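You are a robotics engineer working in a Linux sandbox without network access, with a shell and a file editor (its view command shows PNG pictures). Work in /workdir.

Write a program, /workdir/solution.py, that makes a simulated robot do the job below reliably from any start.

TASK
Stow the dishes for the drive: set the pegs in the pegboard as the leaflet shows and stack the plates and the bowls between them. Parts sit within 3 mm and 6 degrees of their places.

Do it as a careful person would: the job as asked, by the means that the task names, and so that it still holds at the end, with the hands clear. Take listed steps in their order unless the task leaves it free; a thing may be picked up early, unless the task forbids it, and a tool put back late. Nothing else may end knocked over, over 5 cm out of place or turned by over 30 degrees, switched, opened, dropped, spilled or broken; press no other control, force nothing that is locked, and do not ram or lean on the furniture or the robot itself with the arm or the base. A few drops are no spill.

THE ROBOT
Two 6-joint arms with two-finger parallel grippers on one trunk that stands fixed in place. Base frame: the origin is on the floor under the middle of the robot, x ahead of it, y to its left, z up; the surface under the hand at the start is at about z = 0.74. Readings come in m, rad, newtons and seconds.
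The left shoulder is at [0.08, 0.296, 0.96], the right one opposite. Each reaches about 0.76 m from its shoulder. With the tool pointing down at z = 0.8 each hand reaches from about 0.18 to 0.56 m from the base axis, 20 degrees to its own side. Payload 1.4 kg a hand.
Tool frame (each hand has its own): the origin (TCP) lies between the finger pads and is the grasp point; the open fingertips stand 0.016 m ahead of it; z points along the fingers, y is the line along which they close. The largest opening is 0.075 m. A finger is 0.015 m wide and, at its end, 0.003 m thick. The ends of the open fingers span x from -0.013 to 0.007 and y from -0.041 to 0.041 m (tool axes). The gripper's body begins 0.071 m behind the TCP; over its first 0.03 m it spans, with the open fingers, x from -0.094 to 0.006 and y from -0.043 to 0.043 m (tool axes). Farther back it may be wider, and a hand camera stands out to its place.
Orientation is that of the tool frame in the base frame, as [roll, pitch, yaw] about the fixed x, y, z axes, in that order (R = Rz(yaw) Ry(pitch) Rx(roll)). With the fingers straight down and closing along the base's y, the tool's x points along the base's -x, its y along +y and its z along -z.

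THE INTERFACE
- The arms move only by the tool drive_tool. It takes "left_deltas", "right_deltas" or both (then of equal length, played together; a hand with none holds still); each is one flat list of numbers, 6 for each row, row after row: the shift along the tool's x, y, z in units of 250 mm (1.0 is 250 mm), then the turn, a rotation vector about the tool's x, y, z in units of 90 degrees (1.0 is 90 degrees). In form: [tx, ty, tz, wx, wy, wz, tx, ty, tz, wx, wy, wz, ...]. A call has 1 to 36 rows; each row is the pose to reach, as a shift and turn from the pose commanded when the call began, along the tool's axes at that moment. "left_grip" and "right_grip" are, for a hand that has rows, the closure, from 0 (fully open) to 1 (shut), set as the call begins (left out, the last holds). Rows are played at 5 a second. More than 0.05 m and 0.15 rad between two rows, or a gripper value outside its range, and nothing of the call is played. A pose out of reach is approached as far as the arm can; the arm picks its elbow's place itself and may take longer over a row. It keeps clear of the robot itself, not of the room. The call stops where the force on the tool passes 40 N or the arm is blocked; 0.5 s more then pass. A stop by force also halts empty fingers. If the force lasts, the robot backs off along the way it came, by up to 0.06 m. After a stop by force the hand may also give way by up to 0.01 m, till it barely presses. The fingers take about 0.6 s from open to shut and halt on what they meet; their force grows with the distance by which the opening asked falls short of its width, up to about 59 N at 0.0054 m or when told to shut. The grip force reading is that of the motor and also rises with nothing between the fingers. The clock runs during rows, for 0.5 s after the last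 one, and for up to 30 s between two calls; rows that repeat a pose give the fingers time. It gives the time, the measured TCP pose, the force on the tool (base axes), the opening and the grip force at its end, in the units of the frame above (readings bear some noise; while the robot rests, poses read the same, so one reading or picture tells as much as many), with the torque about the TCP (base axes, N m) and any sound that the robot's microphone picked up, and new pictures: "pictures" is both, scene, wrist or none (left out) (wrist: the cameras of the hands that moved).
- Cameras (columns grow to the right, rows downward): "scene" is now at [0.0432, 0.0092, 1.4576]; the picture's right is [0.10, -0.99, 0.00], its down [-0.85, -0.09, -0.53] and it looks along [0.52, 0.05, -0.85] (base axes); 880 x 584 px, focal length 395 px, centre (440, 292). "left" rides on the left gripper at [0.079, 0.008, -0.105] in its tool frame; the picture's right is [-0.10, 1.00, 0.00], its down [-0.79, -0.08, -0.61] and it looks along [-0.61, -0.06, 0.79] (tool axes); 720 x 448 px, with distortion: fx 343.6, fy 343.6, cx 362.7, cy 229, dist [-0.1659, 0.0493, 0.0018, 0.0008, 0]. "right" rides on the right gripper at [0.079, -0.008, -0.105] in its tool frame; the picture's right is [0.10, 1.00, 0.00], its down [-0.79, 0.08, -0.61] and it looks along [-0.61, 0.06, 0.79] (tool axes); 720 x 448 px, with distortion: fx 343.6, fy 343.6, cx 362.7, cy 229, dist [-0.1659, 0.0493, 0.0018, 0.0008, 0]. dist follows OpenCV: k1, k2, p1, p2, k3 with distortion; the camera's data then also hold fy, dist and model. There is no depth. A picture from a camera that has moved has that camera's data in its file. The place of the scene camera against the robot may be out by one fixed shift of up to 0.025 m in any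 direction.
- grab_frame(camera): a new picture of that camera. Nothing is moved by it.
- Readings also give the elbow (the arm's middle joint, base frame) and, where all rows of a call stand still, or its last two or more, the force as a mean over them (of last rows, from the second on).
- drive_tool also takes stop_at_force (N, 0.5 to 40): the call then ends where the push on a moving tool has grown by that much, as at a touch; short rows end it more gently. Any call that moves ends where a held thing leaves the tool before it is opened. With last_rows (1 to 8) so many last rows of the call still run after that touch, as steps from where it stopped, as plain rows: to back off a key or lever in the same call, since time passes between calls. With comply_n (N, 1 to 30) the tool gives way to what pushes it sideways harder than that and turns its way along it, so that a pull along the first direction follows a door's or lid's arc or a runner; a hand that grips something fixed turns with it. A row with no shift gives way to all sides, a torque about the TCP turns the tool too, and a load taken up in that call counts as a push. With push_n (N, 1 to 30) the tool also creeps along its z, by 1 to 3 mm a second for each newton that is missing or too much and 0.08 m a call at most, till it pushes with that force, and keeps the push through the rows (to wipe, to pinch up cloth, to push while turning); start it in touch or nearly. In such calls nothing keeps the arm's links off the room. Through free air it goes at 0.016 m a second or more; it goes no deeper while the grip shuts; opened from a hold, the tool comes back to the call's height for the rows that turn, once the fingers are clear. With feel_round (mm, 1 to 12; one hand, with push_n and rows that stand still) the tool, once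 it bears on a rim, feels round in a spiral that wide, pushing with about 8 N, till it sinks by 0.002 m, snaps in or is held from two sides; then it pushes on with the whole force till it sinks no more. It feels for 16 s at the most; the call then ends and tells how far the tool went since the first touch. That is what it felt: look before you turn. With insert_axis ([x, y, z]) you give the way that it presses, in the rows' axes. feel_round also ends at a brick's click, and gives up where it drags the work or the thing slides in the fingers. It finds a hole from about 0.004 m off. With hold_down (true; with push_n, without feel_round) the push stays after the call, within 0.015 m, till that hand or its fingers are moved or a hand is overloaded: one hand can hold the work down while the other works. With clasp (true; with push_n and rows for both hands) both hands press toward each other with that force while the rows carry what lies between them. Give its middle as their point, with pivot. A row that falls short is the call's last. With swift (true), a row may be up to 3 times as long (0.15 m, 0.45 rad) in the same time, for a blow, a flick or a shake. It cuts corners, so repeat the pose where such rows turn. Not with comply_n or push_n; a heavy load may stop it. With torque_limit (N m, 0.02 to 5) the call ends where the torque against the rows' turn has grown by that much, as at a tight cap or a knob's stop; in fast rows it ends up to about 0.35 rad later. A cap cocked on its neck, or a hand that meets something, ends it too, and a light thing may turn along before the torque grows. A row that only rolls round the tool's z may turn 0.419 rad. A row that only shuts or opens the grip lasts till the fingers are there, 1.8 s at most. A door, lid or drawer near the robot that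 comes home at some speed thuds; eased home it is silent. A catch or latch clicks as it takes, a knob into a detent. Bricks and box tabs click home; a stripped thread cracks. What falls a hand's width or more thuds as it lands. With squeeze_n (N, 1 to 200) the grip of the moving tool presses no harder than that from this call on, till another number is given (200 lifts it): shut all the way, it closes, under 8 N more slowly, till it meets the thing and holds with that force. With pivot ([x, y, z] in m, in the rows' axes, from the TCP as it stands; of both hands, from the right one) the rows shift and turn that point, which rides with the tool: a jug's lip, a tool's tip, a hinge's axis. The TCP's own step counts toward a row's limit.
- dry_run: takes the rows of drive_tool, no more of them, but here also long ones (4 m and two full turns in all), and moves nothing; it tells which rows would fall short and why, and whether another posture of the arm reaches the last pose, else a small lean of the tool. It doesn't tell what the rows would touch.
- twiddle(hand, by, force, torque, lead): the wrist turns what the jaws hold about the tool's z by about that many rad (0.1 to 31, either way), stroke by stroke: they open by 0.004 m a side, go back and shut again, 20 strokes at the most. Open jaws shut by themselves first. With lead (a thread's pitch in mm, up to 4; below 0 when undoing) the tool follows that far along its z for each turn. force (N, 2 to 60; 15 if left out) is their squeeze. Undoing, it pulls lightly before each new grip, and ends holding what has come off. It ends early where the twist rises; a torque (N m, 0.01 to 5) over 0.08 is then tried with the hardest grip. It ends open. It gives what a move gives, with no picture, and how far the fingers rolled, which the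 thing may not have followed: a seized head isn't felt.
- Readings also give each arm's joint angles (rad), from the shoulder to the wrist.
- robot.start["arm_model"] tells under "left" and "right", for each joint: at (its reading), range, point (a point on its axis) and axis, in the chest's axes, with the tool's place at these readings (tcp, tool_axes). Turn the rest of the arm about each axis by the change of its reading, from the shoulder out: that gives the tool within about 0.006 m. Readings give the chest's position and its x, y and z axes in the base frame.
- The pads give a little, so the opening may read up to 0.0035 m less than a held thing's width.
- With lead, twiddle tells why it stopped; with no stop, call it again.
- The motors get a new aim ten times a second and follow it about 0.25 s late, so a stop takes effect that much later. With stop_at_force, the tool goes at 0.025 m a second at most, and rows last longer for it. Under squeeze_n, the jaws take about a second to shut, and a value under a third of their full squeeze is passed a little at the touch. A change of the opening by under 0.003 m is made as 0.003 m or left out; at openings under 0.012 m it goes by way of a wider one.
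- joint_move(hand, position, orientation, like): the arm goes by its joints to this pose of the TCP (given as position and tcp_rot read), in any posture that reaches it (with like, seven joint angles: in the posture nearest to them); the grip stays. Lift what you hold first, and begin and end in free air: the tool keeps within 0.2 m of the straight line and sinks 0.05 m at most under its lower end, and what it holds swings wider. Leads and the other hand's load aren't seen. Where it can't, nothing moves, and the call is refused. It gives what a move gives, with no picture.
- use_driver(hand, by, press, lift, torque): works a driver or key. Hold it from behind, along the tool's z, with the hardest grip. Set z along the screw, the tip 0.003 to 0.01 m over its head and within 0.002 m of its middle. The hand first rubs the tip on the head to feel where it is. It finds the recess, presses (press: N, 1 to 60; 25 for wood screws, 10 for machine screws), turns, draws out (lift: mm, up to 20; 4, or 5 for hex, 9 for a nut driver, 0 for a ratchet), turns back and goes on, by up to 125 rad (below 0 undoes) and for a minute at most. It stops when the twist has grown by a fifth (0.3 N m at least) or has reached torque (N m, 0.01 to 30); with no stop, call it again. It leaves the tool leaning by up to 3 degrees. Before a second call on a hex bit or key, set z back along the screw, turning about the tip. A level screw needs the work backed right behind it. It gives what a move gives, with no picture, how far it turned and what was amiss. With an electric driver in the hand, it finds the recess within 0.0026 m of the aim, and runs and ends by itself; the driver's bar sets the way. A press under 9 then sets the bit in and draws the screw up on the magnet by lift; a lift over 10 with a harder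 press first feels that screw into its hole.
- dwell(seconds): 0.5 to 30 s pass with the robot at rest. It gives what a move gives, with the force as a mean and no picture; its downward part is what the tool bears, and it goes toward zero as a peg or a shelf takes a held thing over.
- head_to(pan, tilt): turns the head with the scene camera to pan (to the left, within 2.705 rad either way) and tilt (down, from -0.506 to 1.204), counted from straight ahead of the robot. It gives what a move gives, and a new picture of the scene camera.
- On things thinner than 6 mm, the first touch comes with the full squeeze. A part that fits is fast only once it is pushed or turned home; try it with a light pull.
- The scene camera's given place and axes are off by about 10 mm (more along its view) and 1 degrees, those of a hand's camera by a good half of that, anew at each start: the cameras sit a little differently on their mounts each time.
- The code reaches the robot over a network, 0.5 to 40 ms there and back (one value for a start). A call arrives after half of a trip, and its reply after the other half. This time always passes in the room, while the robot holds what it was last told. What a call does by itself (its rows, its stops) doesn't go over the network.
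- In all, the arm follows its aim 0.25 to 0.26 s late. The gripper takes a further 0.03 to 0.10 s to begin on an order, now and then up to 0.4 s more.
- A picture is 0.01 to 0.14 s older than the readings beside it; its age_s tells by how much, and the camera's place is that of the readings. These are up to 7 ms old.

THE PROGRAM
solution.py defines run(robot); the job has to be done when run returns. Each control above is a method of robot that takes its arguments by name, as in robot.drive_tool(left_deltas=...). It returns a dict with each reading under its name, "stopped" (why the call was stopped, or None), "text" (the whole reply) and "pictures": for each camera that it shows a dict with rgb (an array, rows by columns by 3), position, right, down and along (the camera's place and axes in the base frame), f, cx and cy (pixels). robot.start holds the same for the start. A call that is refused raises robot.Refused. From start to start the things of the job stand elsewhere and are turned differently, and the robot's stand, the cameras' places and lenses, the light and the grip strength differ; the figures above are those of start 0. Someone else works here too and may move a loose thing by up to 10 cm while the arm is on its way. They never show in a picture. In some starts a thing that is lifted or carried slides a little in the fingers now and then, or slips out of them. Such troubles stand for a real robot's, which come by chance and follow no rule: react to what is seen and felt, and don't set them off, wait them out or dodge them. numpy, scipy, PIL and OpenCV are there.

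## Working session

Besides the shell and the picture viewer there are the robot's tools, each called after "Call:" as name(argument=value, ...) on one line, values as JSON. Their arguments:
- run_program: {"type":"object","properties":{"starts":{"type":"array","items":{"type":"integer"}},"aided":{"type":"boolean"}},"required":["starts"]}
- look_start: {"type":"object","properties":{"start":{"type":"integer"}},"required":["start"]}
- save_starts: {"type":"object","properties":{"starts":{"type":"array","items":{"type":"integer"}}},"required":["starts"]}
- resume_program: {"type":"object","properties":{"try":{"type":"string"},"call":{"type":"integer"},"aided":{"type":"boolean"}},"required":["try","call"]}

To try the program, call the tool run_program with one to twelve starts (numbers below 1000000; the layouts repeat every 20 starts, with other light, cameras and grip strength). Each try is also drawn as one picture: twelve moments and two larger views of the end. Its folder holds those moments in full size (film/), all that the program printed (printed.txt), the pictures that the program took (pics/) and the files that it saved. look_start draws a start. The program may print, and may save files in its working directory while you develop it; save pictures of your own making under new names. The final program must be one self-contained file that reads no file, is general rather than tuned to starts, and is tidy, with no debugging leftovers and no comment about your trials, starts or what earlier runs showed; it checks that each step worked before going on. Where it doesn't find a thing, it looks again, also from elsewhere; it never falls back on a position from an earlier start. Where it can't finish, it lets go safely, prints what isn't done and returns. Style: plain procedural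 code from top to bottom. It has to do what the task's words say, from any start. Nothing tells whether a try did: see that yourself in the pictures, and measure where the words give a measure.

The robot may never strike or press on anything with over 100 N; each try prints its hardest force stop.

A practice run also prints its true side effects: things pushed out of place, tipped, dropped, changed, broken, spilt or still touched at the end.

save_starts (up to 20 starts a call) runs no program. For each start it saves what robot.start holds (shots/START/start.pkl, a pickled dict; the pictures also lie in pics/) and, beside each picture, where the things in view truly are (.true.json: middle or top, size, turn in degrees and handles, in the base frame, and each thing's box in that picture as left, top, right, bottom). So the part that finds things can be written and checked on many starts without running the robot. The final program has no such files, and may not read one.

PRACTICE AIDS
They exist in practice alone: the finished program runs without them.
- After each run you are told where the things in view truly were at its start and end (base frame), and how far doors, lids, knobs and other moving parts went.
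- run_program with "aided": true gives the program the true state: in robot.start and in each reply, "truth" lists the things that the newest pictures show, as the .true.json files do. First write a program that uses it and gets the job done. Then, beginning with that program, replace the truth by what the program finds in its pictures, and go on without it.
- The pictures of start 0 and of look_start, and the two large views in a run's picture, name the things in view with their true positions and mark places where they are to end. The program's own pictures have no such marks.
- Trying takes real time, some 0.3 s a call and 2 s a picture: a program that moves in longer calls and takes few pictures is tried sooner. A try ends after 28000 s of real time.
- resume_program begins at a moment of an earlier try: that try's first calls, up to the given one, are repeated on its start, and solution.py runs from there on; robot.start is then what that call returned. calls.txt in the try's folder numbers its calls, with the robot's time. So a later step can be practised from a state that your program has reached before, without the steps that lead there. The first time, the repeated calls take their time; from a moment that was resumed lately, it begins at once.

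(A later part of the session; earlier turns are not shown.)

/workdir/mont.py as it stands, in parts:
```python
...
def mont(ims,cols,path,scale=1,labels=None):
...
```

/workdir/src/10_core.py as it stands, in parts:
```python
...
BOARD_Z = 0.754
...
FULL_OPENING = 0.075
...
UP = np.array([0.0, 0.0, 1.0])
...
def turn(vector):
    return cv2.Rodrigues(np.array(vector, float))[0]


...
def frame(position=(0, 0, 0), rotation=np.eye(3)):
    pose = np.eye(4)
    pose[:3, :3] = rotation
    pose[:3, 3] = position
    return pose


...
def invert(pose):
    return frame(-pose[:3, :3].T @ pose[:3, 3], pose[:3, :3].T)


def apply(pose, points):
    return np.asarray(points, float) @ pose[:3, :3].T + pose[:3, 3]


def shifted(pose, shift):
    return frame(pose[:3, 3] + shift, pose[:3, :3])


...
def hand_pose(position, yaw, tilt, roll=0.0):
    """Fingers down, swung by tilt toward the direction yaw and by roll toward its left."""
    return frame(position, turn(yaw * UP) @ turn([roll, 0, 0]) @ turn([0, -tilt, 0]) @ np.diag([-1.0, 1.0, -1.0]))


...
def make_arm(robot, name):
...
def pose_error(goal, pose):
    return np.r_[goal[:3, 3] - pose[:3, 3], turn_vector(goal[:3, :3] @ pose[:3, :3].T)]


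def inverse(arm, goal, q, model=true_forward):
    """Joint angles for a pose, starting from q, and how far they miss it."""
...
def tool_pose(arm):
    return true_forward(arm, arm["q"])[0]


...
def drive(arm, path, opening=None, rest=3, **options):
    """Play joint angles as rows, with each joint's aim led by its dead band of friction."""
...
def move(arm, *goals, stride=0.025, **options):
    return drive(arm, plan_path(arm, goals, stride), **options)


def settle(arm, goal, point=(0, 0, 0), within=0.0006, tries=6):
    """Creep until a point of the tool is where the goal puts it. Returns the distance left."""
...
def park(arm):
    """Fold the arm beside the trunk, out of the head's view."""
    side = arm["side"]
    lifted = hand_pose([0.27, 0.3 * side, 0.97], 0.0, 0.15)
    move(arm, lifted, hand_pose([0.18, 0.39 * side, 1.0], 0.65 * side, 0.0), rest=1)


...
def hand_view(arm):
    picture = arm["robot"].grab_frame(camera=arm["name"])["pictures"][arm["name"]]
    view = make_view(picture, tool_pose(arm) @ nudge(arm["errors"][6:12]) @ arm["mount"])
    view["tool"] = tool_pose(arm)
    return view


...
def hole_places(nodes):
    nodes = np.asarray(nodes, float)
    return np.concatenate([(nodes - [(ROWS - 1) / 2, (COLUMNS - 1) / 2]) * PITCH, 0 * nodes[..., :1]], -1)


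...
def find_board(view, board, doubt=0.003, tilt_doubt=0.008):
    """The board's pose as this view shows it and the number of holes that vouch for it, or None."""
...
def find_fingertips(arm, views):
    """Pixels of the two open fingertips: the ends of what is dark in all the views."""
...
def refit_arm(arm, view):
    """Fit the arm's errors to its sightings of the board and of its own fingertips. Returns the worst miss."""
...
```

```bash
cd /workdir && cat exp/base.py && cat exp/e3.py && cat mont.py && cat a7.py && cat kin.py && nproc && free -g && ls shots/0 shots/0/pics && python3 -c "
import json;print(json.dumps(json.load(open('shots/0/pics/000_scene.true.json')))[:5000])"
```

```text
import pickle, time
import numpy as np, cv2
from scipy.spatial.transform import Rotation as Ro
np.set_printoptions(precision=4,suppress=True,linewidth=200)
LOG=[]; CMD={}; LAST={}
def rot(axis,a):
    x,y,z=axis; K=np.array([[0,-z,y],[z,0,-x],[-y,x,0.]])
    return np.eye(3)+np.sin(a)*K+(1-np.cos(a))*K@K
def tool(p,yaw=0,tilt=0,roll=0):
    T=np.eye(4);T[:3,:3]=rot((0,0,1),np.radians(yaw))@rot((1,0,0),np.radians(roll))@rot((0,1,0),-np.radians(tilt))@np.diag([-1.,1,-1]);T[:3,3]=p;return T
def pose(r,h):
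    T=np.eye(4);T[:3,:3]=Ro.from_euler('xyz',r[h+'_tcp_rot']).as_matrix();T[:3,3]=r[h+'_position'];return T
def note(r,tag,**kw):
    LAST.update({k:v for k,v in r.items() if k!='pictures'})
    LOG.append(dict(tag=tag,r=r,cmd={h:CMD[h].copy() for h in CMD},**kw))
def init(robot):
    for h in('left','right'): CMD[h]=pose(robot.start,h)
    note(robot.start,'start')
def save():
    pickle.dump(LOG,open('log.pkl','wb'))
def rows(h,Ts,step=.03,hold=0):
    A=CMD[h];out=[];P=A
    for T in Ts:
        rv=Ro.from_matrix(P[:3,:3].T@T[:3,:3]).as_rotvec()
        n=max(1,int(np.ceil(max(np.linalg.norm(T[:3,3]-P[:3,3])/step,np.linalg.norm(rv)/.13))))
        for i in range(1,n+1):
            R=P[:3,:3]@Ro.from_rotvec(rv*i/n).as_matrix();p=P[:3,3]+(T[:3,3]-P[:3,3])*i/n
            out.append(np.r_[A[:3,:3].T@(p-A[:3,3])/.25,Ro.from_matrix(A[:3,:3].T@R).as_rotvec()/(np.pi/2)])
        P=T
    out+= [out[-1]]*hold
    return [float(v) for v in np.ravel(out)]
def go(robot,h,Ts,tag='',grip=None,step=.03,hold=0,pics=None,quiet=False,**kw):
    if not isinstance(Ts,list):Ts=[Ts]
    a={h+'_deltas':rows(h,Ts,step,hold)}
    if grip is not None:a[h+'_grip']=grip
    if pics:a['pictures']=pics
    r=robot.drive_tool(**a,**kw);CMD[h]=Ts[-1].copy();note(r,tag,hand=h)
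    M=pose(r,h);C=CMD[h]
    if not quiet: print(len(LOG)-1,tag,h,'t',r['time_s'],'pos',M[:3,3],'err',np.round(1000*(M[:3,3]-C[:3,3]),1),np.round(np.degrees(Ro.from_matrix(M[:3,:3]@C[:3,:3].T).as_rotvec()),2),'F',r[h+'_force'],'w',r[h+'_gripper_width'],r[h+'_gripper_force'],r['stopped'])
    return r
def model(m):
    idx=[0,1,3,4,5,6]
    ax=np.array(m['axis'])[idx]; ax/=np.linalg.norm(ax,axis=1)[:,None]
    T=np.eye(4); u,_,v=np.linalg.svd(np.array(m['tool_axes']).T); T[:3,:3]=u@v; T[:3,3]=np.array(m['tcp'])+[0,0,.96]
    return dict(at=np.array(m['at'])[idx],pt=np.array(m['point'])[idx]+[0,0,.96],ax=ax,T=T,rng=np.array(m['range'])[idx])
def fk(M,q,full=False):
    G=np.eye(4);P=[];A=[]
    for i in range(6):
        P.append(G[:3,:3]@M['pt'][i]+G[:3,3]);A.append(G[:3,:3]@M['ax'][i])
        E=np.eye(4);E[:3,:3]=rot(M['ax'][i],q[i]-M['at'][i]);E[:3,3]=M['pt'][i]-E[:3,:3]@M['pt'][i]
        G=G@E
    return (G@M['T'],np.array(P),np.array(A)) if full else G@M['T']
def ik(M,T,q0=None,n=60):
    q=M['at'].copy() if q0 is None else q0.copy()
    for i in range(n):
        F,P,A=fk(M,q,True)
        e=np.r_[T[:3,3]-F[:3,3],.2*Ro.from_matrix(T[:3,:3]@F[:3,:3].T).as_rotvec()]
        if np.linalg.norm(e)<1e-4:break
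        J=np.vstack([np.cross(A,F[:3,3]-P).T,.2*A.T])
        dq=np.linalg.solve(J.T@J+1e-4*np.eye(6),J.T@e)
        q=np.clip(q+dq/max(1,np.abs(dq).max()/.4),M['rng'][:,0],M['rng'][:,1])
    return q,np.linalg.norm(e)

IDX=[0,1,3,4,5,6]
def joints(r,h): return np.array(r[h+'_joint angles'])[IDX]
def jmove(robot,h,T):
    r=robot.joint_move(hand=h,position=[float(v) for v in T[:3,3]],orientation=[float(v) for v in Ro.from_matrix(T[:3,:3]).as_euler('xyz')])
    CMD[h]=T.copy();note(r,'jmove',hand=h);return r
def run(robot):
    init(robot)
    b=[t for t in robot.start['truth'] if t['name']=='dish pegboard'][0];c=np.array(b['centre'])
    rng=np.random.default_rng(1)
    for h,s in(('left',1),('right',-1)):
        jmove(robot,h,tool([.27,.5*s,.97]))
    go(robot,'left',CMD['left'],pics='scene',hold=1)
    for h,s in(('left',1),('right',-1)):
        M=model(robot.start['arm_model'][h]);n=0
        go(robot,h,tool([.33,.15*s,.95],-20*s,10),quiet=True)
        while n<16:
            p=np.array([c[0]+rng.uniform(-.17,.02),c[1]+rng.uniform(-.2,.2),rng.uniform(.86,.92)])
            az=np.degrees(np.arctan2(p[1]-.3*s,p[0]-.06))
            T=tool(p,az+rng.uniform(-1,1)*(80 if n%3==0 else 30),rng.uniform(-5,35),rng.uniform(-20,20))
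            q,e=ik(M,T)
            if e>1e-3 or q[2]<.6:continue
            cam=T[:3,3]+T[:3,:3]@[.079,0,-.105];al=T[:3,:3]@[-.45,0,.89]
            hit=cam+al*(.754-cam[2])/al[2]
            if al[2]>-.2 or abs(hit[0]-c[0])>.1 or abs(hit[1]-c[1])>.13 or cam[0]<.27:continue
            n+=1
            go(robot,h,T,'cal',hold=4,pics='wrist',quiet=True,grip=[0,0,.5,1][n%4])
        go(robot,h,[tool([.33,.15*s,.95],-20*s,10),tool([.27,.5*s,.97])],quiet=True)
    save()
import cv2,numpy as np
def mont(ims,cols,path,scale=1,labels=None):
    ims=[i.copy() for i in ims]
    H=max(i.shape[0] for i in ims);W=max(i.shape[1] for i in ims)
    out=np.zeros((H*((len(ims)+cols-1)//cols),W*cols,3),np.uint8)
    for k,i in enumerate(ims):
        i=np.ascontiguousarray(i[:,:,::-1]) if i.ndim==3 else cv2.cvtColor(i,cv2.COLOR_GRAY2BGR)
        if labels: cv2.putText(i,str(labels[k]),(5,20),0,.6,(0,255,255),2)
        out[k//cols*H:k//cols*H+i.shape[0],k%cols*W:k%cols*W+i.shape[1]]=i
    if scale!=1: out=cv2.resize(out,None,fx=scale,fy=scale,interpolation=cv2.INTER_AREA if scale<1 else cv2.INTER_CUBIC)
    cv2.imwrite(path,out)
import pickle,time
exec(open('src/10_core.py').read())
from mont import mont
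np.set_printoptions(precision=3,suppress=True,linewidth=200)
L=pickle.load(open(f'runs/005_start1/log.pkl','rb'))
b=[t for t in L[0]['r']['truth'] if t['name']=='dish pegboard'][0]
B=frame([*b['centre'][:2],.754],turn(np.radians(b['yaw']+90)*UP));ims=[]
class R:pass
rb=R();rb.start=L[0]['r'];arm=make_arm(rb,'left')
for k,l in enumerate([l for l in L if l['tag']=='cal'][:16]):
    p=l['r']['pictures'][l['hand']];read_arm(arm,l['r']);v=make_view(p,tool_pose(arm)@arm['mount']);P,n=find_board(v,B,.03,.05);e=pose_error(P,B)
    arm['sightings'].append((arm['q'],invert(v['pose'])@P,B))
    t=[t for t in l['r']['truth'] if t['name']=='dish pegboard'][0]
    print(k,n,e,pose_error(camera_pose(p),v['pose']),t['centre'],t['yaw'])
S=arm['sightings'];arm['sightings']=S[:4]+S[5:];print(refit_arm(arm,v),arm['errors'])
m=nudge(arm['errors'][6:12])@arm['mount']
print(np.array([pose_error(true_forward(arm,q)[0]@m@seen,B) for q,seen,_ in S]))
print('----')
C=[l for l in L if l['tag']=='cal'][:16];qp=S[0][0]
for (q,seen,_),l in zip(S,C):
    T=B@invert(m@seen);print(np.round(1000*(inverse(arm,T,q)[0]-q)),q,np.sign(q-qp),l['r']['left_force'],l['r']['left_gripper_width']);qp=q
p=C[4]['r']['pictures']['left'];v=make_view(p,camera_pose(p));P,n=find_board(v,B,.03,.05);im=p['rgb'].copy()
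for u in project(v,apply(P,hole_places(np.mgrid[:4,:8].reshape(2,-1).T))):cv2.circle(im,tuple(np.int32(u+.5)),1,(0,255,255),1)
mont([im],1,'tmp/a.png',1.5)
import pickle, numpy as np
from scipy.spatial.transform import Rotation as Ro
np.set_printoptions(precision=4,suppress=True,linewidth=200)
def rot(axis,a):
    x,y,z=axis; K=np.array([[0,-z,y],[z,0,-x],[-y,x,0.]])
    return np.eye(3)+np.sin(a)*K+(1-np.cos(a))*K@K
def model(m):
    idx=[0,1,3,4,5,6]
    ax=np.array(m['axis'])[idx]; ax/=np.linalg.norm(ax,axis=1)[:,None]
    T=np.eye(4); u,_,v=np.linalg.svd(np.array(m['tool_axes']).T); T[:3,:3]=u@v; T[:3,3]=np.array(m['tcp'])+[0,0,.96]
    return dict(at=np.array(m['at'])[idx],pt=np.array(m['point'])[idx]+[0,0,.96],ax=ax,T=T,rng=np.array(m['range'])[idx])
def fk(M,q,full=False):
    G=np.eye(4);P=[];A=[]
    for i in range(6):
        P.append(G[:3,:3]@M['pt'][i]+G[:3,3]);A.append(G[:3,:3]@M['ax'][i])
        E=np.eye(4);E[:3,:3]=rot(M['ax'][i],q[i]-M['at'][i]);E[:3,3]=M['pt'][i]-E[:3,:3]@M['pt'][i]
        G=G@E
    return (G@M['T'],np.array(P),np.array(A)) if full else G@M['T']
def ik(M,T,q0=None,n=60):
    q=M['at'].copy() if q0 is None else q0.copy()
    for i in range(n):
        F,P,A=fk(M,q,True)
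        e=np.r_[T[:3,3]-F[:3,3],.2*Ro.from_matrix(T[:3,:3]@F[:3,:3].T).as_rotvec()]
        if np.linalg.norm(e)<1e-4:break
        J=np.vstack([np.cross(A,F[:3,3]-P).T,.2*A.T])
        dq=np.linalg.solve(J.T@J+1e-4*np.eye(6),J.T@e)
        q=np.clip(q+dq/max(1,np.abs(dq).max()/.4),M['rng'][:,0],M['rng'][:,1])
    return q,np.linalg.norm(e)
def tool(p,yaw,tilt):
    T=np.eye(4);T[:3,:3]=rot((0,0,1),yaw)@rot((0,1,0),-tilt)@np.diag([-1.,1,-1]);T[:3,3]=p;return T
if __name__=='__main__':
    d=pickle.load(open('shots/0/start.pkl','rb'))
    for h in ['left','right']:
        M=model(d['arm_model'][h])
        for q in ([0,0,np.pi/2,np.pi/2,np.pi/2,0],):
            F,P,A=fk(M,np.array(q),True);print(F,P,A,sep='\n')
    M=model(d['arm_model']['left'])
    for z in (.76,.78,.81,.84,.88,.92):
        out=[]
        for t in (-20,0,10,20,30,40,50,60,70):
            ok=[r for r in np.arange(.1,.8,.01) if ik(M,tool([.06+r,.3,z],0,np.radians(t)))[1]<1e-3]
            out.append(f'{t}:{min(ok):.2f}-{max(ok):.2f}' if ok else f'{t}:-')
        print(z,*out)
2
               total        used        free      shared  buff/cache   available
Mem:               3           0           3           0           0           3
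Swap:              0           0           0
shots/0:
pics
start.pkl

shots/0/pics:
000_left.json
000_left.png
000_left.true.json
000_right.json
000_right.png
000_right.true.json
000_scene.json
000_scene.png
000_scene.true.json
{"time_s": 0.0, "things": [{"name": "dish pegboard", "centre": [0.53, 0.131, 0.747], "size": [0.33, 0.18, 0.014], "yaw": -89.0, "tilt": 0, "foot_top_z": [0.74, 0.754], "box": [318, 223, 479, 303]}, {"name": "short peg", "centre": [0.362, 0.232, 0.771], "size": [0.02, 0.02, 0.053], "yaw": -88.0, "tilt": 0, "foot_top_z": [0.745, 0.798], "box": [329, 309, 343, 327]}, {"name": "short peg", "centre": [0.365, 0.153, 0.771], "size": [0.02, 0.02, 0.053], "yaw": -88.0, "tilt": 0, "foot_top_z": [0.745, 0.798], "box": [371, 312, 384, 330]}, {"name": "short peg", "centre": [0.366, 0.113, 0.771], "size": [0.02, 0.02, 0.053], "yaw": -88.0, "tilt": 0, "foot_top_z": [0.745, 0.798], "box": [392, 313, 404, 331]}, {"name": "short peg", "centre": [0.371, -0.007, 0.771], "size": [0.02, 0.02, 0.053], "yaw": -88.0, "tilt": 0, "foot_top_z": [0.745, 0.798], "box": [455, 317, 467, 335]}, {"name": "tall peg", "centre": [0.363, 0.192, 0.786], "size": [0.02, 0.02, 0.083], "yaw": -88.0, "tilt": 0, "foot_top_z": [0.745, 0.828], "box": [347, 303, 364, 328]}, {"name": "tall peg", "centre": [0.368, 0.073, 0.786], "size": [0.02, 0.02, 0.083], "yaw": -88.0, "tilt": 0, "foot_top_z": [0.745, 0.828], "box": [413, 307, 425, 332]}, {"name": "tall peg", "centre": [0.37, 0.033, 0.786], "size": [0.02, 0.02, 0.083], "yaw": -88.0, "tilt": 0, "foot_top_z": [0.745, 0.828], "box": [435, 308, 446, 334]}, {"name": "tall peg", "centre": [0.373, -0.047, 0.786], "size": [0.02, 0.02, 0.083], "yaw": -88.0, "tilt": 0, "foot_top_z": [0.745, 0.828], "box": [476, 311, 490, 336]}, {"name": "camping plate",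 "centre": [0.411, 0.399, 0.755], "size": [0.145, 0.145, 0.03], "yaw": -100.0, "tilt": 0, "foot_top_z": [0.74, 0.77], "box": [225, 261, 298, 323]}, {"name": "camping plate", "centre": [0.584, 0.402, 0.755], "size": [0.145, 0.145, 0.03], "yaw": -91.0, "tilt": 0, "foot_top_z": [0.74, 0.77], "box": [264, 223, 310, 254]}, {"name": "camping bowl", "centre": [0.385, -0.168, 0.764], "size": [0.102, 0.102, 0.048], "yaw": -89.0, "tilt": 0, "foot_top_z": [0.74, 0.788], "box": [519, 301, 574, 349]}, {"name": "camping bowl", "centre": [0.542, -0.254, 0.764], "size": [0.102, 0.102, 0.048], "yaw": -100.0, "tilt": 0, "foot_top_z": [0.74, 0.788], "box": [561, 242, 611, 285]}, {"name": "camping bowl", "centre": [0.589, -0.129, 0.764], "size": [0.102, 0.102, 0.048], "yaw": -94.0, "tilt": 0, "foot_top_z": [0.74, 0.788], "box": [501, 220, 549, 262]}, {"name": "door side cookie", "centre": [0.44, -0.465, 0.801], "size": [0.164, 0.007, 0.103], "yaw": -90.0, "tilt": 0, "foot_top_z": [0.75, 0.853], "box": [655, 294, 758, 324]}, {"name": "window side cookie", "centre": [0.515, -0.465, 0.801], "size": [0.164, 0.007, 0.103], "yaw": 90.0, "tilt": 0, "foot_top_z": [0.75, 0.853], "box": [649, 260, 743, 292]}]}
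```

View /workdir/start0/pics/000_scene.png

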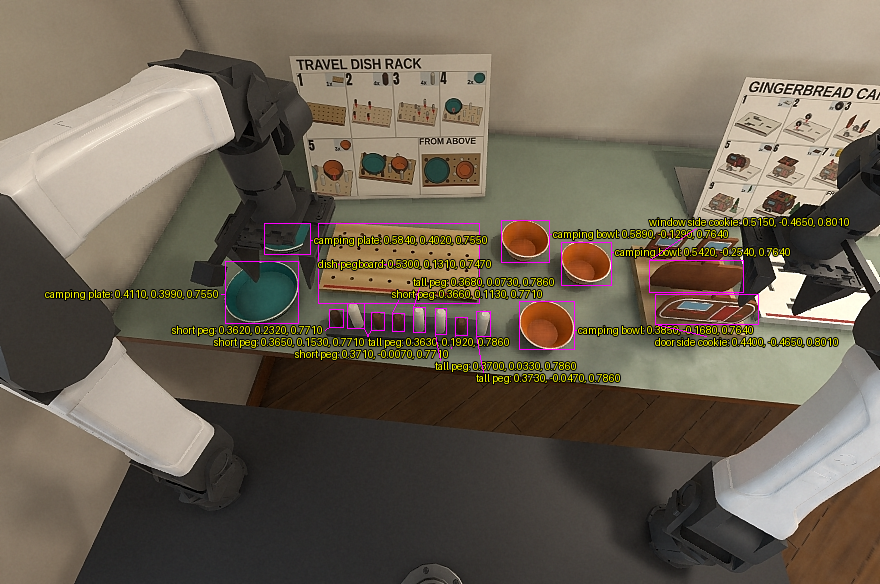

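```bash
cd /workdir && cat > lay.py <<'E'
import json,numpy as np,glob
def things(s):
    out=[]
    for c in('scene','left','right'):
        for t in json.load(open(f'shots/{s}/pics/000_{c}.true.json'))['things']:
            if not any(t['name']==o['name'] and np.allclose(t['centre'],o['centre'],atol=.002) for o in out): out.append(t)
    return out
if __name__=='__main__':
  for s in range(20):
    T=things(s);f=lambda n:[t for t in T if t['name']==n]
    b=f('dish pegboard')[0];pg=f('short peg')+f('tall peg');pg.sort(key=lambda t:-t['centre'][1])
    print(s,'B',b['centre'][:2],b['yaw']+90,'H',pg[0]['centre'][:2],pg[-1]['centre'][:2],len(pg),'P',[t['centre'][:2] for t in f('camping plate')],'W',[t['centre'][:2] for t in f('camping bowl')])
E
python3 lay.py; ls runs/003_start0 runs/003_start0/pics runs/004_start0/pics runs/006_start0/pics
```

```text
0 B [0.53, 0.131] 1.0 H [0.362, 0.232] [0.373, -0.047] 8 P [[0.411, 0.399], [0.584, 0.402]] W [[0.385, -0.168], [0.542, -0.254], [0.589, -0.129]]
1 B [0.552, -0.03] -1.0 H [0.386, 0.086] [0.349, -0.192] 8 P [[0.404, 0.231], [0.596, 0.268]] W [[0.376, -0.312], [0.578, -0.414], [0.519, -0.28]]
2 B [0.501, 0.124] -3.0 H [0.359, 0.263] [0.353, -0.017] 8 P [[0.347, 0.437], [0.547, 0.438]] W [[0.342, -0.127], [0.418, -0.272], [0.487, -0.114]]
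3 B [0.547, -0.046] 2.0 H [0.386, 0.088] [0.364, -0.191] 8 P [[0.399, 0.246], [0.677, 0.231]] W [[0.379, -0.308], [0.517, -0.42], [0.576, -0.286]]
4 B [0.578, 0.104] -1.0 H [0.387, 0.233] [0.377, -0.047] 8 P [[0.423, 0.377], [0.615, 0.408]] W [[0.383, -0.145], [0.519, -0.262], [0.56, -0.136]]
5 B [0.624, 0.168] -7.0 H [0.47, 0.295] [0.427, 0.018] 8 P [[0.479, 0.48], [0.684, 0.474]] W [[0.442, -0.077], [0.583, -0.226], [0.598, -0.08]]
6 B [0.582, 0.03] -4.0 H [0.42, 0.175] [0.421, -0.105] 8 P [[0.433, 0.342], [0.63, 0.306]] W [[0.384, -0.275], [0.595, -0.354], [0.555, -0.226]]
7 B [0.521, 0.137] -1.0 H [0.35, 0.256] [0.37, -0.023] 8 P [[0.379, 0.413], [0.63, 0.4]] W [[0.331, -0.157], [0.505, -0.283], [0.495, -0.133]]
8 B [0.59, -0.025] -2.0 H [0.377, 0.127] [0.389, -0.152] 8 P [[0.389, 0.247], [0.59, 0.313]] W [[0.382, -0.305], [0.529, -0.41], [0.577, -0.276]]
9 B [0.518, -0.025] -1.0 H [0.327, 0.125] [0.35, -0.154] 8 P [[0.351, 0.278], [0.552, 0.272]] W [[0.404, -0.267], [0.44, -0.422], [0.543, -0.267]]
10 B [0.676, 0.056] 6.0 H [0.495, 0.224] [0.452, -0.053] 8 P [[0.521, 0.377], [0.727, 0.383]] W [[0.471, -0.194], [0.649, -0.322], [0.692, -0.193]]
11 B [0.532, 0.033] 4.0 H [0.361, 0.139] [0.338, -0.14] 8 P [[0.379, 0.326], [0.584, 0.306]] W [[0.326, -0.26], [0.48, -0.385], [0.581, -0.229]]
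12 B [0.588, -0.045] 5.0 H [0.345, 0.087] [0.343, -0.193] 8 P [[0.407, 0.259], [0.623, 0.262]] W [[0.404, -0.285], [0.385, -0.43], [0.598, -0.306]]
13 B [0.468, 0.076] -1.0 H [0.333, 0.192] [0.333, -0.088] 8 P [[0.318, 0.371], [0.506, 0.366]] W [[0.338, -0.183], [0.39, -0.332], [0.556, -0.209]]
14 B [0.568, 0.118] -1.0 H [0.358, 0.25] [0.392, -0.028] 8 P [[0.422, 0.456], [0.6, 0.395]] W [[0.393, -0.126], [0.46, -0.272], [0.648, -0.14]]
15 B [0.475, 0.01] 2.0 H [0.33, 0.139] [0.314, -0.14] 8 P [[0.371, 0.332], [0.597, 0.276]] W [[0.42, -0.251], [0.369, -0.387], [0.545, -0.235]]
16 B [0.534, -0.043] 4.0 H [0.386, 0.083] [0.373, -0.196] 8 P [[0.402, 0.269], [0.599, 0.227]] W [[0.41, -0.289], [0.504, -0.429], [0.602, -0.286]]
17 B [0.52, 0.117] -9.0 H [0.31, 0.235] [0.352, -0.042] 8 P [[0.349, 0.415], [0.551, 0.433]] W [[0.378, -0.139], [0.548, -0.282], [0.572, -0.134]]
18 B [0.456, 0.174] 10.0 H [0.246, 0.32] [0.265, 0.04] 8 P [[0.318, 0.495], [0.503, 0.493]] W [[0.291, -0.075], [0.326, -0.228], [0.497, -0.088]]
19 B [0.621, 0.085] -5.0 H [0.402, 0.233] [0.451, -0.043] 8 P [[0.457, 0.358], [0.643, 0.361]] W [[0.503, -0.189], [0.557, -0.34], [0.663, -0.193]]
runs/003_start0:
calls.txt
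film
film.png
log.pkl
pics
printed.txt
solution.py

runs/003_start0/pics:
000_left.json
000_left.png
000_right.json
000_right.png
000_scene.json
000_scene.png
002_scene.json
002_scene.png
003_left.json
003_left.png
004_left.json
004_left.png
005_left.json
005_left.png
007_left.json
007_left.png
008_left.json
008_left.png
009_left.json
009_left.png
010_left.json
010_left.png
012_left.json
012_left.png
013_left.json
013_left.png
015_left.json
015_left.png
015_scene.json
015_scene.png
016_left.json
016_left.png
016_scene.json
016_scene.png
017_left.json
017_left.png
017_scene.json
017_scene.png
018_left.json
018_left.png
018_scene.json
018_scene.png
019_left.json
019_left.png
019_scene.json
019_scene.png
020_right.json
020_right.png
020_scene.json
020_scene.png
021_right.json
021_right.png
021_scene.json
021_scene.png

runs/004_start0/pics:
000_left.json
000_left.png
000_right.json
000_right.png
000_scene.json
000_scene.png
004_left.json
004_left.png
005_left.json
005_left.png
007_left.json
007_left.png
008_left.json
008_left.png
009_left.json
009_left.png
010_left.json
010_left.png
012_left.json
012_left.png
013_left.json
013_left.png
014_left.json
014_left.png
015_left.json
015_left.png
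017_left.json
017_left.png
018_left.json
018_left.png
019_left.json
019_left.png
020_left.json
020_left.png
022_left.json
022_left.png
023_left.json
023_left.png
024_left.json
024_left.png
026_left.json
026_left.png
027_left.json
027_left.png
028_left.json
028_left.png
029_left.json
029_left.png
031_left.json
031_left.png
032_left.json
032_left.png
033_left.json
033_left.png
034_left.json
034_left.png

runs/006_start0/pics:
000_left.json
000_left.png
000_right.json
000_right.png
000_scene.json
000_scene.png
004_right.json
004_right.png
007_right.json
007_right.png
009_right.json
009_right.png
012_scene.json
012_scene.png
```

```bash
cd /workdir && python3 -c "
import cv2
from mont import mont
ims=[cv2.imread(f'runs/003_start0/pics/{n}.png')[:,:,::-1] for n in ['007_left','010_left','013_left','016_left','018_left','020_right']]
mont(ims,2,'tmp/a.png',1)
"; cat runs/003_start0/calls.txt | cut -c1-200 | head -30
```

```text
1 1.7 s drive_tool
2 4.0 s drive_tool
3 7.4 s drive_tool
4 8.7 s drive_tool
5 10.0 s drive_tool
6 11.4 s drive_tool
7 12.5 s drive_tool
8 13.9 s drive_tool
9 16.2 s drive_tool
10 17.3 s drive_tool
11 19.1 s drive_tool
12 20.4 s drive_tool
13 22.1 s drive_tool
14 23.7 s drive_tool
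15 25.2 s drive_tool
16 28.4 s drive_tool
17 30.0 s drive_tool
18 33.3 s drive_tool
19 34.1 s drive_tool
20 35.5 s drive_tool
21 38.2 s drive_tool
22 38.9 s drive_tool
23 39.6 s drive_tool
24 40.3 s drive_tool
25 41.1 s drive_tool
26 41.8 s drive_tool
27 42.5 s drive_tool
28 43.2 s drive_tool
29 44.0 s drive_tool
30 44.7 s drive_tool
```

View /workdir/tmp/a.png

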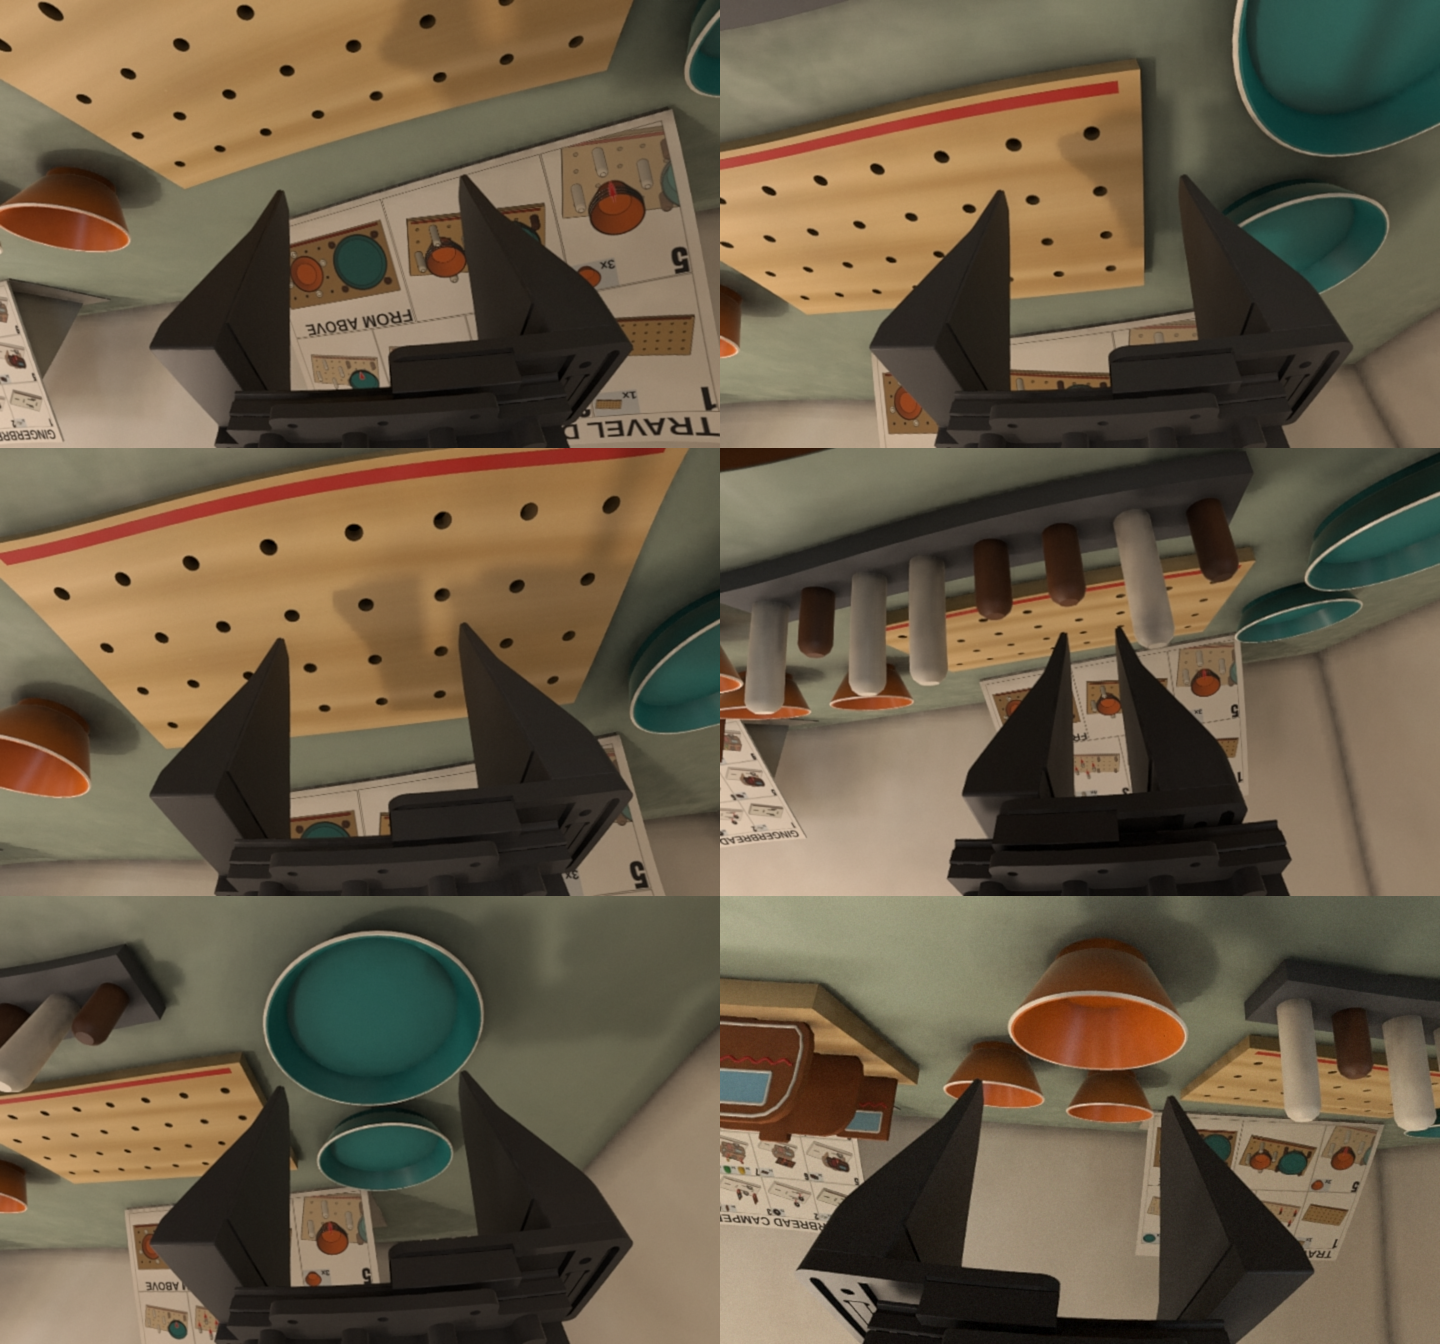

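```bash
cd /workdir && df -h . | tail -1 && mkdir -p old && mv a?.py old/ && cat > exp/rec.py <<'E'


# ---- development harness
import pickle, traceback, time as _time
np.set_printoptions(precision=4, suppress=True, linewidth=200)
NOTES = []
class Rec:
    def __init__(s, robot):
        s.r = robot; s.start = robot.start; s.Refused = robot.Refused; s.log = []; s.keep('start', {}, robot.start); s.n = 0
    def keep(s, name, kw, r):
        r = dict(r); r['pictures'] = {c: {k: v for k, v in p.items() if k != 'rgb'} | {'png': cv2.imencode('.png', np.asarray(p['rgb']), [cv2.IMWRITE_PNG_COMPRESSION, 1])[1]} for c, p in r.get('pictures', {}).items()}
        s.log.append((name, kw, r))
    def __getattr__(s, name):
        def f(**kw):
            r = getattr(s.r, name)(**kw); s.keep(name, kw, r); s.n += 1; s.last = r; return r
        return f
def note(tag, **kw):
    NOTES.append((len(REC.log) - 1, tag, pickle.loads(pickle.dumps(kw))))
def bare(arm): return {k: v for k, v in arm.items() if k != 'robot'}
def truth(r, name): return [t for t in r['truth'] if t['name'] == name]
def run(robot):
    global REC
    REC = Rec(robot)
    try:
        main(REC)
    except Exception:
        traceback.print_exc(); print(traceback.format_exc()[-700:])
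    finally:
        pickle.dump((REC.log, NOTES), open('log.pkl', 'wb'))
E
cat > dev.py <<'E'
import pickle,cv2,numpy as np,glob
from mont import mont
np.set_printoptions(precision=4,suppress=True,linewidth=200)
def load(d):
    log,notes=pickle.load(open(f'runs/{d}/log.pkl','rb'))
    for _,_,r in log:
        for p in r['pictures'].values(): p['rgb']=cv2.imdecode(p.pop('png'),1)
    return log,notes
def source(): return ''.join(open(f).read() for f in sorted(glob.glob('src/[0-8]*.py')))
E
cat > exp/e6.py <<'E'

def azimuth(arm, point):
    return np.arctan2(point[1] - arm["points"][0][1], point[0] - arm["points"][0][0])

def look_pose(arm, target, height, yaw, tilt, roll=0.0):
    pose = hand_pose([0, 0, height], yaw, tilt, roll)
    camera = pose @ arm["mount"]
    ray = camera[:3, :3] @ [0, -0.3, 1]
    hit = camera[:3, 3] + ray * (target[2] - camera[2, 3]) / ray[2]
    return shifted(pose, target - hit)

def calibrate(arm, board):
    views = []
    for height, swing, tilt, roll in ((0.95, 0, 0.15, 0), (0.91, 0.8, 0.1, -0.2), (0.89, 0.1, 0.5, 0), (0.9, -0.8, 0.1, 0.2), (0.89, -0.2, -0.05, -0.25)):
        for more in np.arange(0, 0.7, 0.1):
            pose = look_pose(arm, board[:3, 3], height, azimuth(arm, board[:3, 3]) + swing * arm["side"], tilt + more, roll * arm["side"])
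            if inverse(arm, shifted(pose, [0.02, 0, 0]), arm["q"])[1] < 0.001:
                break
        move(arm, pose, rest=6, opening=FULL_OPENING)
        view = hand_view(arm)
        seen, count = find_board(view, board, 0.03, 0.05)
        views.append(view)
        if count >= 10:
            arm["sightings"].append((arm["q"], invert(view["pose"]) @ seen, board))
            print(count, pose_error(seen, board), refit_arm(arm, view))
    arm["tips"] = find_fingertips(arm, views)
    print(refit_arm(arm, view), arm["errors"])

def rep(tag, arm, goal):
    e = pose_error(tool_pose(arm), goal)
    print(REC.n, tag, np.round(e[:3]*1000,1), np.round(np.degrees(e[3:]),1), 'F', arm['force'], 'w', arm['opening'])

def main(robot):
    L, R = make_arm(robot, "left"), make_arm(robot, "right")
    b = truth(robot.start, 'dish pegboard')[0]
    board = frame([*b['centre'][:2], BOARD_Z], turn(np.radians(b['yaw'] + 90) * UP))
    park(R)
    calibrate(L, board)
    note('cal', arm=bare(L), board=board)
    peg = np.array(truth(robot.start, 'short peg')[0]['centre']); peg[2] = 0.786
    yaw, tilt = np.radians(0), np.radians(25)
    G = hand_pose(peg, yaw, tilt)
    g = shifted(G, [-0.01, 0, 0.05]); move(L, shifted(g, [0, 0, .04]), g, opening=0.04); rep('above', L, g)
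    print(settle(L, g)); rep('settled', L, g)
    note('above', arm=bare(L), view=hand_view(L)['pose'])
    move(L, G, stride=0.006); rep('down', L, G)
    print(settle(L, G), L['band']); rep('settled', L, G)
    note('at', arm=bare(L), view=hand_view(L)['pose'])
    r = drive(L, [L['q']], opening=0, rest=5); rep('shut', L, G); print(r['text'][-300:])
    note('shut', arm=bare(L), view=hand_view(L)['pose'])
    for dz in (0.006, 0.015, 0.07):
        g = shifted(G, [0, 0, dz]); r = move(L, g, stride=0.004 if dz < .02 else .015); rep('lift', L, g)
    note('lifted', arm=bare(L), view=hand_view(L)['pose'])
    hole = apply(board, hole_places([3, 7]))
    H = hand_pose(hole + [0, 0, 0.030 + 0.02], yaw, tilt)
    move(L, shifted(H, [0, 0, .05]), H, rest=4); rep('over hole', L, H)
    print(settle(L, H), L['band']); rep('settled', L, H)
    v = hand_view(L); seen, n = find_board(v, board); print(n, pose_error(seen, board))
    note('over', arm=bare(L), view=v['pose'], seen=seen)
    r = robot.drive_tool(left_deltas=[0.]*6, pictures='both')
    print(truth(r, 'short peg'), truth(r, 'dish pegboard'), hole)
E
cat src/10_core.py exp/rec.py exp/e6.py > solution.py
```

```text
/dev/vda        252G  1.8G   80G   3% /
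```

Call:
run_program(starts=[0], aided=true)

```text
start 0: the program ran to its end; ended at 62 s after 40 calls; force stops 0; side effects: db short0 is still touched; db short0 does not stay where it was left; picture: runs/008_start0/film.png
truly, at the start (base frame, m): dish pegboard middle [0.53, 0.131, 0.747], turned -89.0 degrees; short peg middle [0.362, 0.232, 0.771], turned -88.0 degrees; short peg middle [0.365, 0.153, 0.771], turned -88.0 degrees; short peg middle [0.366, 0.113, 0.771], turned -88.0 degrees; short peg middle [0.371, -0.007, 0.771], turned -88.0 degrees; tall peg middle [0.363, 0.192, 0.786], turned -88.0 degrees; tall peg middle [0.368, 0.073, 0.786], turned -88.0 degrees; tall peg middle [0.37, 0.033, 0.786], turned -88.0 degrees; tall peg middle [0.373, -0.047, 0.786], turned -88.0 degrees; camping plate middle [0.411, 0.399, 0.755], turned -100.0 degrees; camping plate middle [0.584, 0.402, 0.755], turned -91.0 degrees; camping bowl middle [0.385, -0.168, 0.764], turned -89.0 degrees; camping bowl middle [0.542, -0.254, 0.764], turned -100.0 degrees; camping bowl middle [0.589, -0.129, 0.764], turned -94.0 degrees; door side cookie middle [0.44, -0.465, 0.801], turned -90.0 degrees; window side cookie middle [0.515, -0.465, 0.801], turned 90.0 degrees
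truly, at the end (base frame, m): dish pegboard middle [0.53, 0.131, 0.747], turned -89.0 degrees; short peg middle [0.586, 0.27, 0.791], turned -87.0 degrees; short peg middle [0.364, 0.152, 0.771], turned -88.0 degrees; short peg middle [0.366, 0.111, 0.771], turned -88.0 degrees; short peg middle [0.371, -0.008, 0.771], turned -88.0 degrees; tall peg middle [0.363, 0.192, 0.786], turned -96.0 degrees; tall peg middle [0.368, 0.071, 0.786], turned -88.0 degrees; tall peg middle [0.369, 0.031, 0.786], turned -88.0 degrees; tall peg middle [0.373, -0.048, 0.786], turned -88.0 degrees; camping plate middle [0.411, 0.399, 0.755], turned -100.0 degrees; camping plate middle [0.584, 0.402, 0.755], turned -91.0 degrees; camping bowl middle [0.385, -0.168, 0.764], turned -89.0 degrees; camping bowl middle [0.542, -0.254, 0.764], turned -100.0 degrees; camping bowl middle [0.589, -0.129, 0.764], turned -94.0 degrees; leaflet middle [0.813, 0.181, 0.873], turned -82.0 degrees; peg holder middle [0.367, 0.091, 0.748], turned -88.0 degrees
30 [ 0.0048 -0.0105 -0.0024 -0.0433 -0.032   0.0037] 0.00027876376810702326
28 [-0.0006  0.0015  0.0009 -0.0032 -0.0106  0.0089] 0.0014342990045290598
31 [ 0.0013  0.0003 -0.      0.0024  0.003   0.0005] 0.0015356930534378202
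23 [ 0.0026 -0.      0.0003  0.0051 -0.0036 -0.0018] 0.0018176000603342094
27 [ 0.0008  0.0013 -0.0009  0.0032  0.0034  0.0036] 0.0018012520674007871
0.002257735407528246 [ 0.012  -0.0043  0.0051  0.0481  0.0191 -0.0033 -0.0014 -0.0045 -0.0055 -0.01   -0.0025 -0.0038 -0.0006  0.0006 -0.0186  0.0149  0.0032 -0.0014]
12 above [ 2.3 -2.8 -2.4] [ 0.   0.2 -0.1] F [0.4 0.6 2.7] w 0.04
0.0011363869831030212
18 settled [ 0.6 -0.9  0.2] [-0.4 -0.2 -0.1] F [-1.7 -1.8 -3.9] w 0.04
20 down [-3.1 -1.  -1.5] [-0.2  0.1 -0.1] F [-1.1 -0.7  3.9] w 0.04
0.0005993491455905769 [0.004  0.0125 0.0166 0.0178 0.0105 0.0127]
25 settled [-0.2  0.2  0.5] [-0.2  0.5  0.1] F [-2.3  1.  -2.7] w 0.04
27 shut [0.1 1.4 0.6] [-0.2  0.6  0.3] F [-1.2 -0.3 -0.3] w 0.0185
t_joint angles: [-0.648, -0.278, 0.0, 1.983, 1.442, 1.574, 0.007]
right_elbow: [0.0179, -0.268, 1.2139]
left joints allow a turn about the tool's z of: [2.443, -1.745]
chest position: [-0.0001, -0.0, 0.96]
chest axes: [[1.0, 0.0, 0.0], [0.0, 1.0, 0.0], [0.0, 0.0, 1.0]]
head pan, tilt: [0.103, 1.016]
29 lift [-1.6  0.4 -4.1] [0.  0.5 0.1] F [ 6.4 -1.3  0.1] w 0.0185
30 lift [-1.5  0.4  0.7] [0.1 0.4 0.1] F [-0.1  1.6 -5.1] w 0.0185
31 lift [-4.3  1.8  0.6] [0.2 0.7 0.2] F [-0.1  2.  -3.8] w 0.0185
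33 over hole [ 0.9 -0.1  8.9] [ 0.  -0.6 -0.1] F [ 0.7 -0.8  2.7] w 0.0185
0.0003312757019736556 [0.004  0.011  0.0196 0.0138 0.0062 0.0104]
38 settled [-0.1 -0.1  0.3] [-0.4  0.2 -0.1] F [ 0.4 -1.   2.4] w 0.0185
11 [ 0.0007  0.0025 -0.0019  0.0061  0.0018  0.0051]
[{'name': 'short peg', 'centre': [0.586, 0.27, 0.791], 'size': [0.02, 0.02, 0.053], 'yaw': -87.0, 'tilt': 1, 'foot_top_z': [0.764, 0.818]}, {'name': 'short peg', 'centre': [0.364, 0.152, 0.771], 'size': [0.02, 0.02, 0.053], 'yaw': -88.0, 'tilt': 0, 'foot_top_z': [0.745, 0.798]}, {'name': 'short peg', 'centre': [0.366, 0.111, 0.771], 'size': [0.02, 0.02, 0.053], 'yaw': -88.0, 'tilt': 0, 'foot_top_z': [0.745, 0.798]}, {'name': 'short peg', 'centre': [0.371, -0.008, 0.771], 'size': [0.02, 0.02, 0.053], 'yaw': -88.0, 'tilt': 0, 'foot_top_z': [0.745, 0.798]}] [{'name': 'dish pegboard', 'centre': [0.53, 0.131, 0.747], 'size': [0.33, 0.18, 0.014], 'yaw': -89.0, 'tilt': 0, 'foot_top_z': [0.74, 0.754]}] [0.5875 0.272  0.754 ]
```

```bash
cd /workdir && ls runs/008_start0/pics | grep png | tr '\n' ' ' && python3 -c "
import cv2
from mont import mont
ims=[cv2.imread(f'runs/008_start0/pics/{n}.png')[:,:,::-1] for n in ['019_left','026_left','028_left','032_left','039_left']]
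mont(ims,2,'tmp/a.png',1)
"
```

```text
000_left.png 000_right.png 000_scene.png 004_left.png 006_left.png 009_left.png 011_left.png 014_left.png 024_left.png 032_left.png 035_left.png 040_left.png 049_left.png 050_left.png 050_scene.png [ WARN:0@0.008] global loadsave.cpp:275 findDecoder imread_('runs/008_start0/pics/019_left.png'): can't open/read file: check file path/integrity
Traceback (most recent call last):
  File "<string>", line 4, in <module>
    ims=[cv2.imread(f'runs/008_start0/pics/{n}.png')[:,:,::-1] for n in ['019_left','026_left','028_left','032_left','039_left']]
         ~~~~~~~~~~~~~~~~~~~~~~~~~~~~~~~~~~~~~~~~~~~^^^^^^^^^^
TypeError: 'NoneType' object is not subscriptable
```

View /workdir/tmp/a.png

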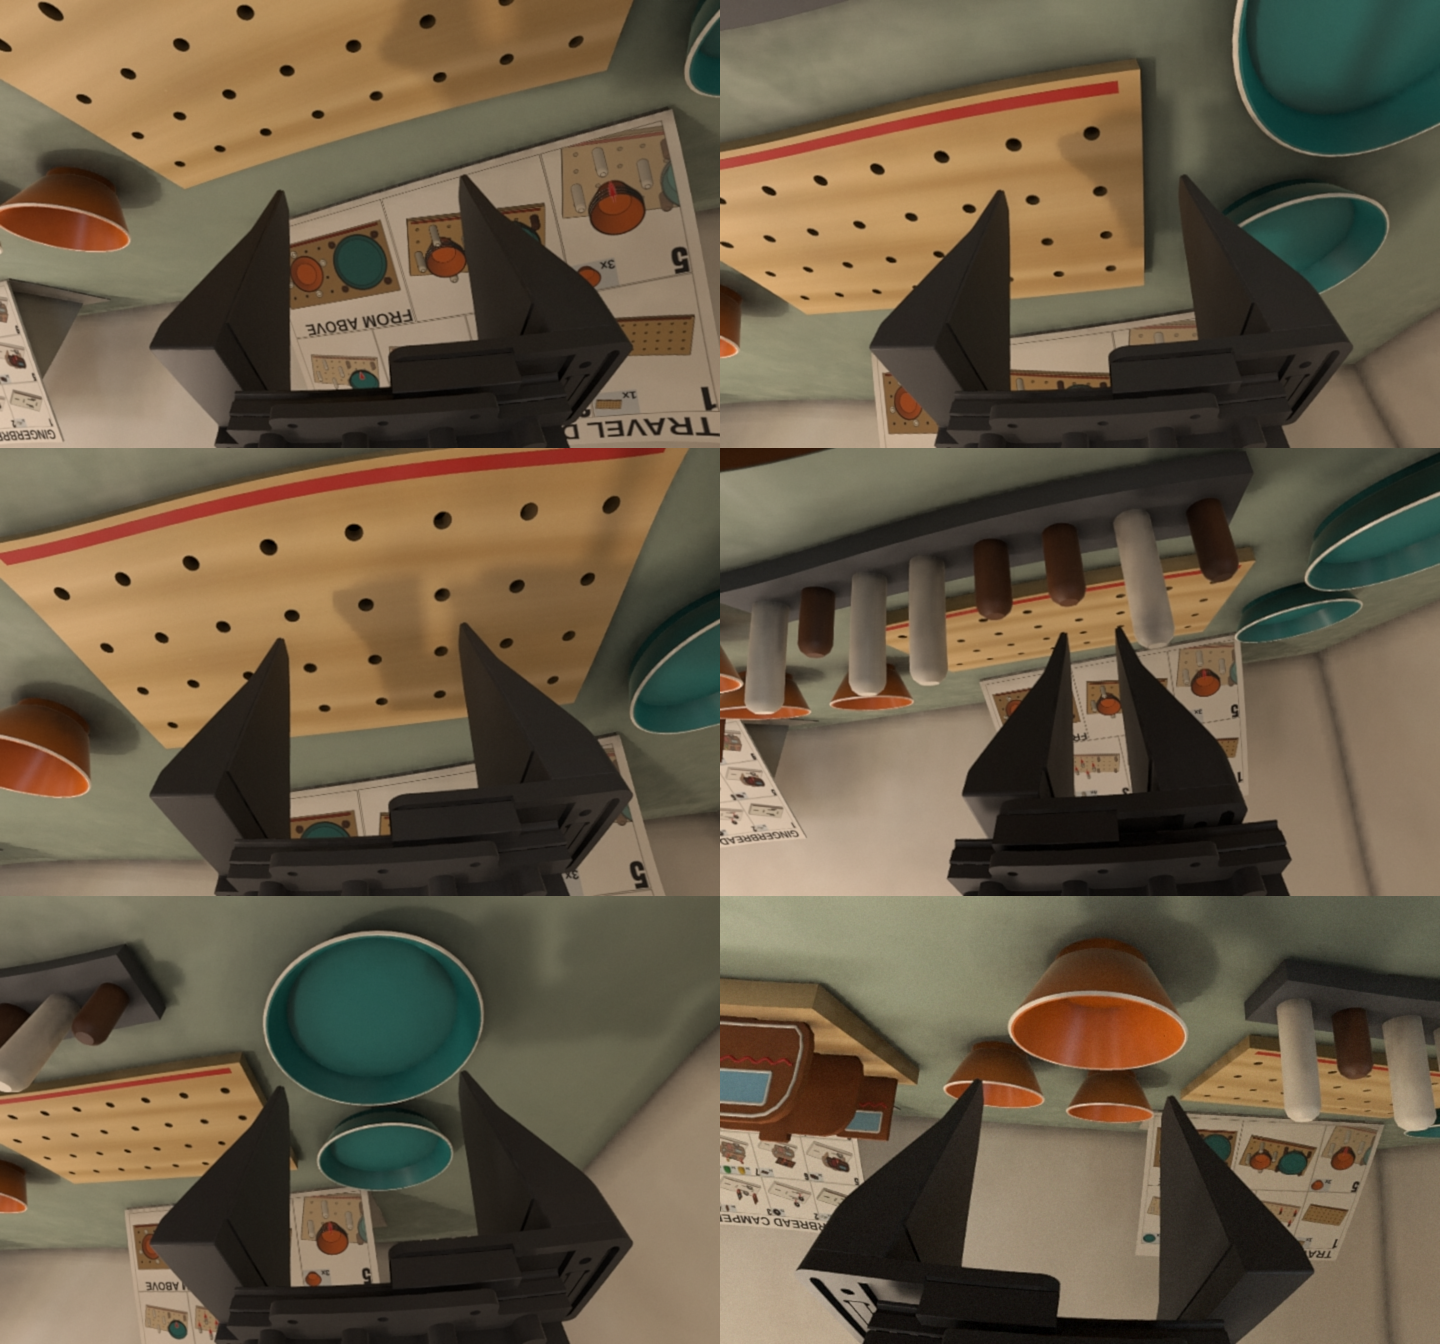

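```bash
cd /workdir && python3 -c "
import cv2
from mont import mont
ims=[cv2.imread(f'runs/008_start0/pics/{n}.png')[:,:,::-1] for n in ['024_left','032_left','040_left','049_left']]
mont(ims,2,'tmp/a.png',1)
"
```

```text
(no output)
```

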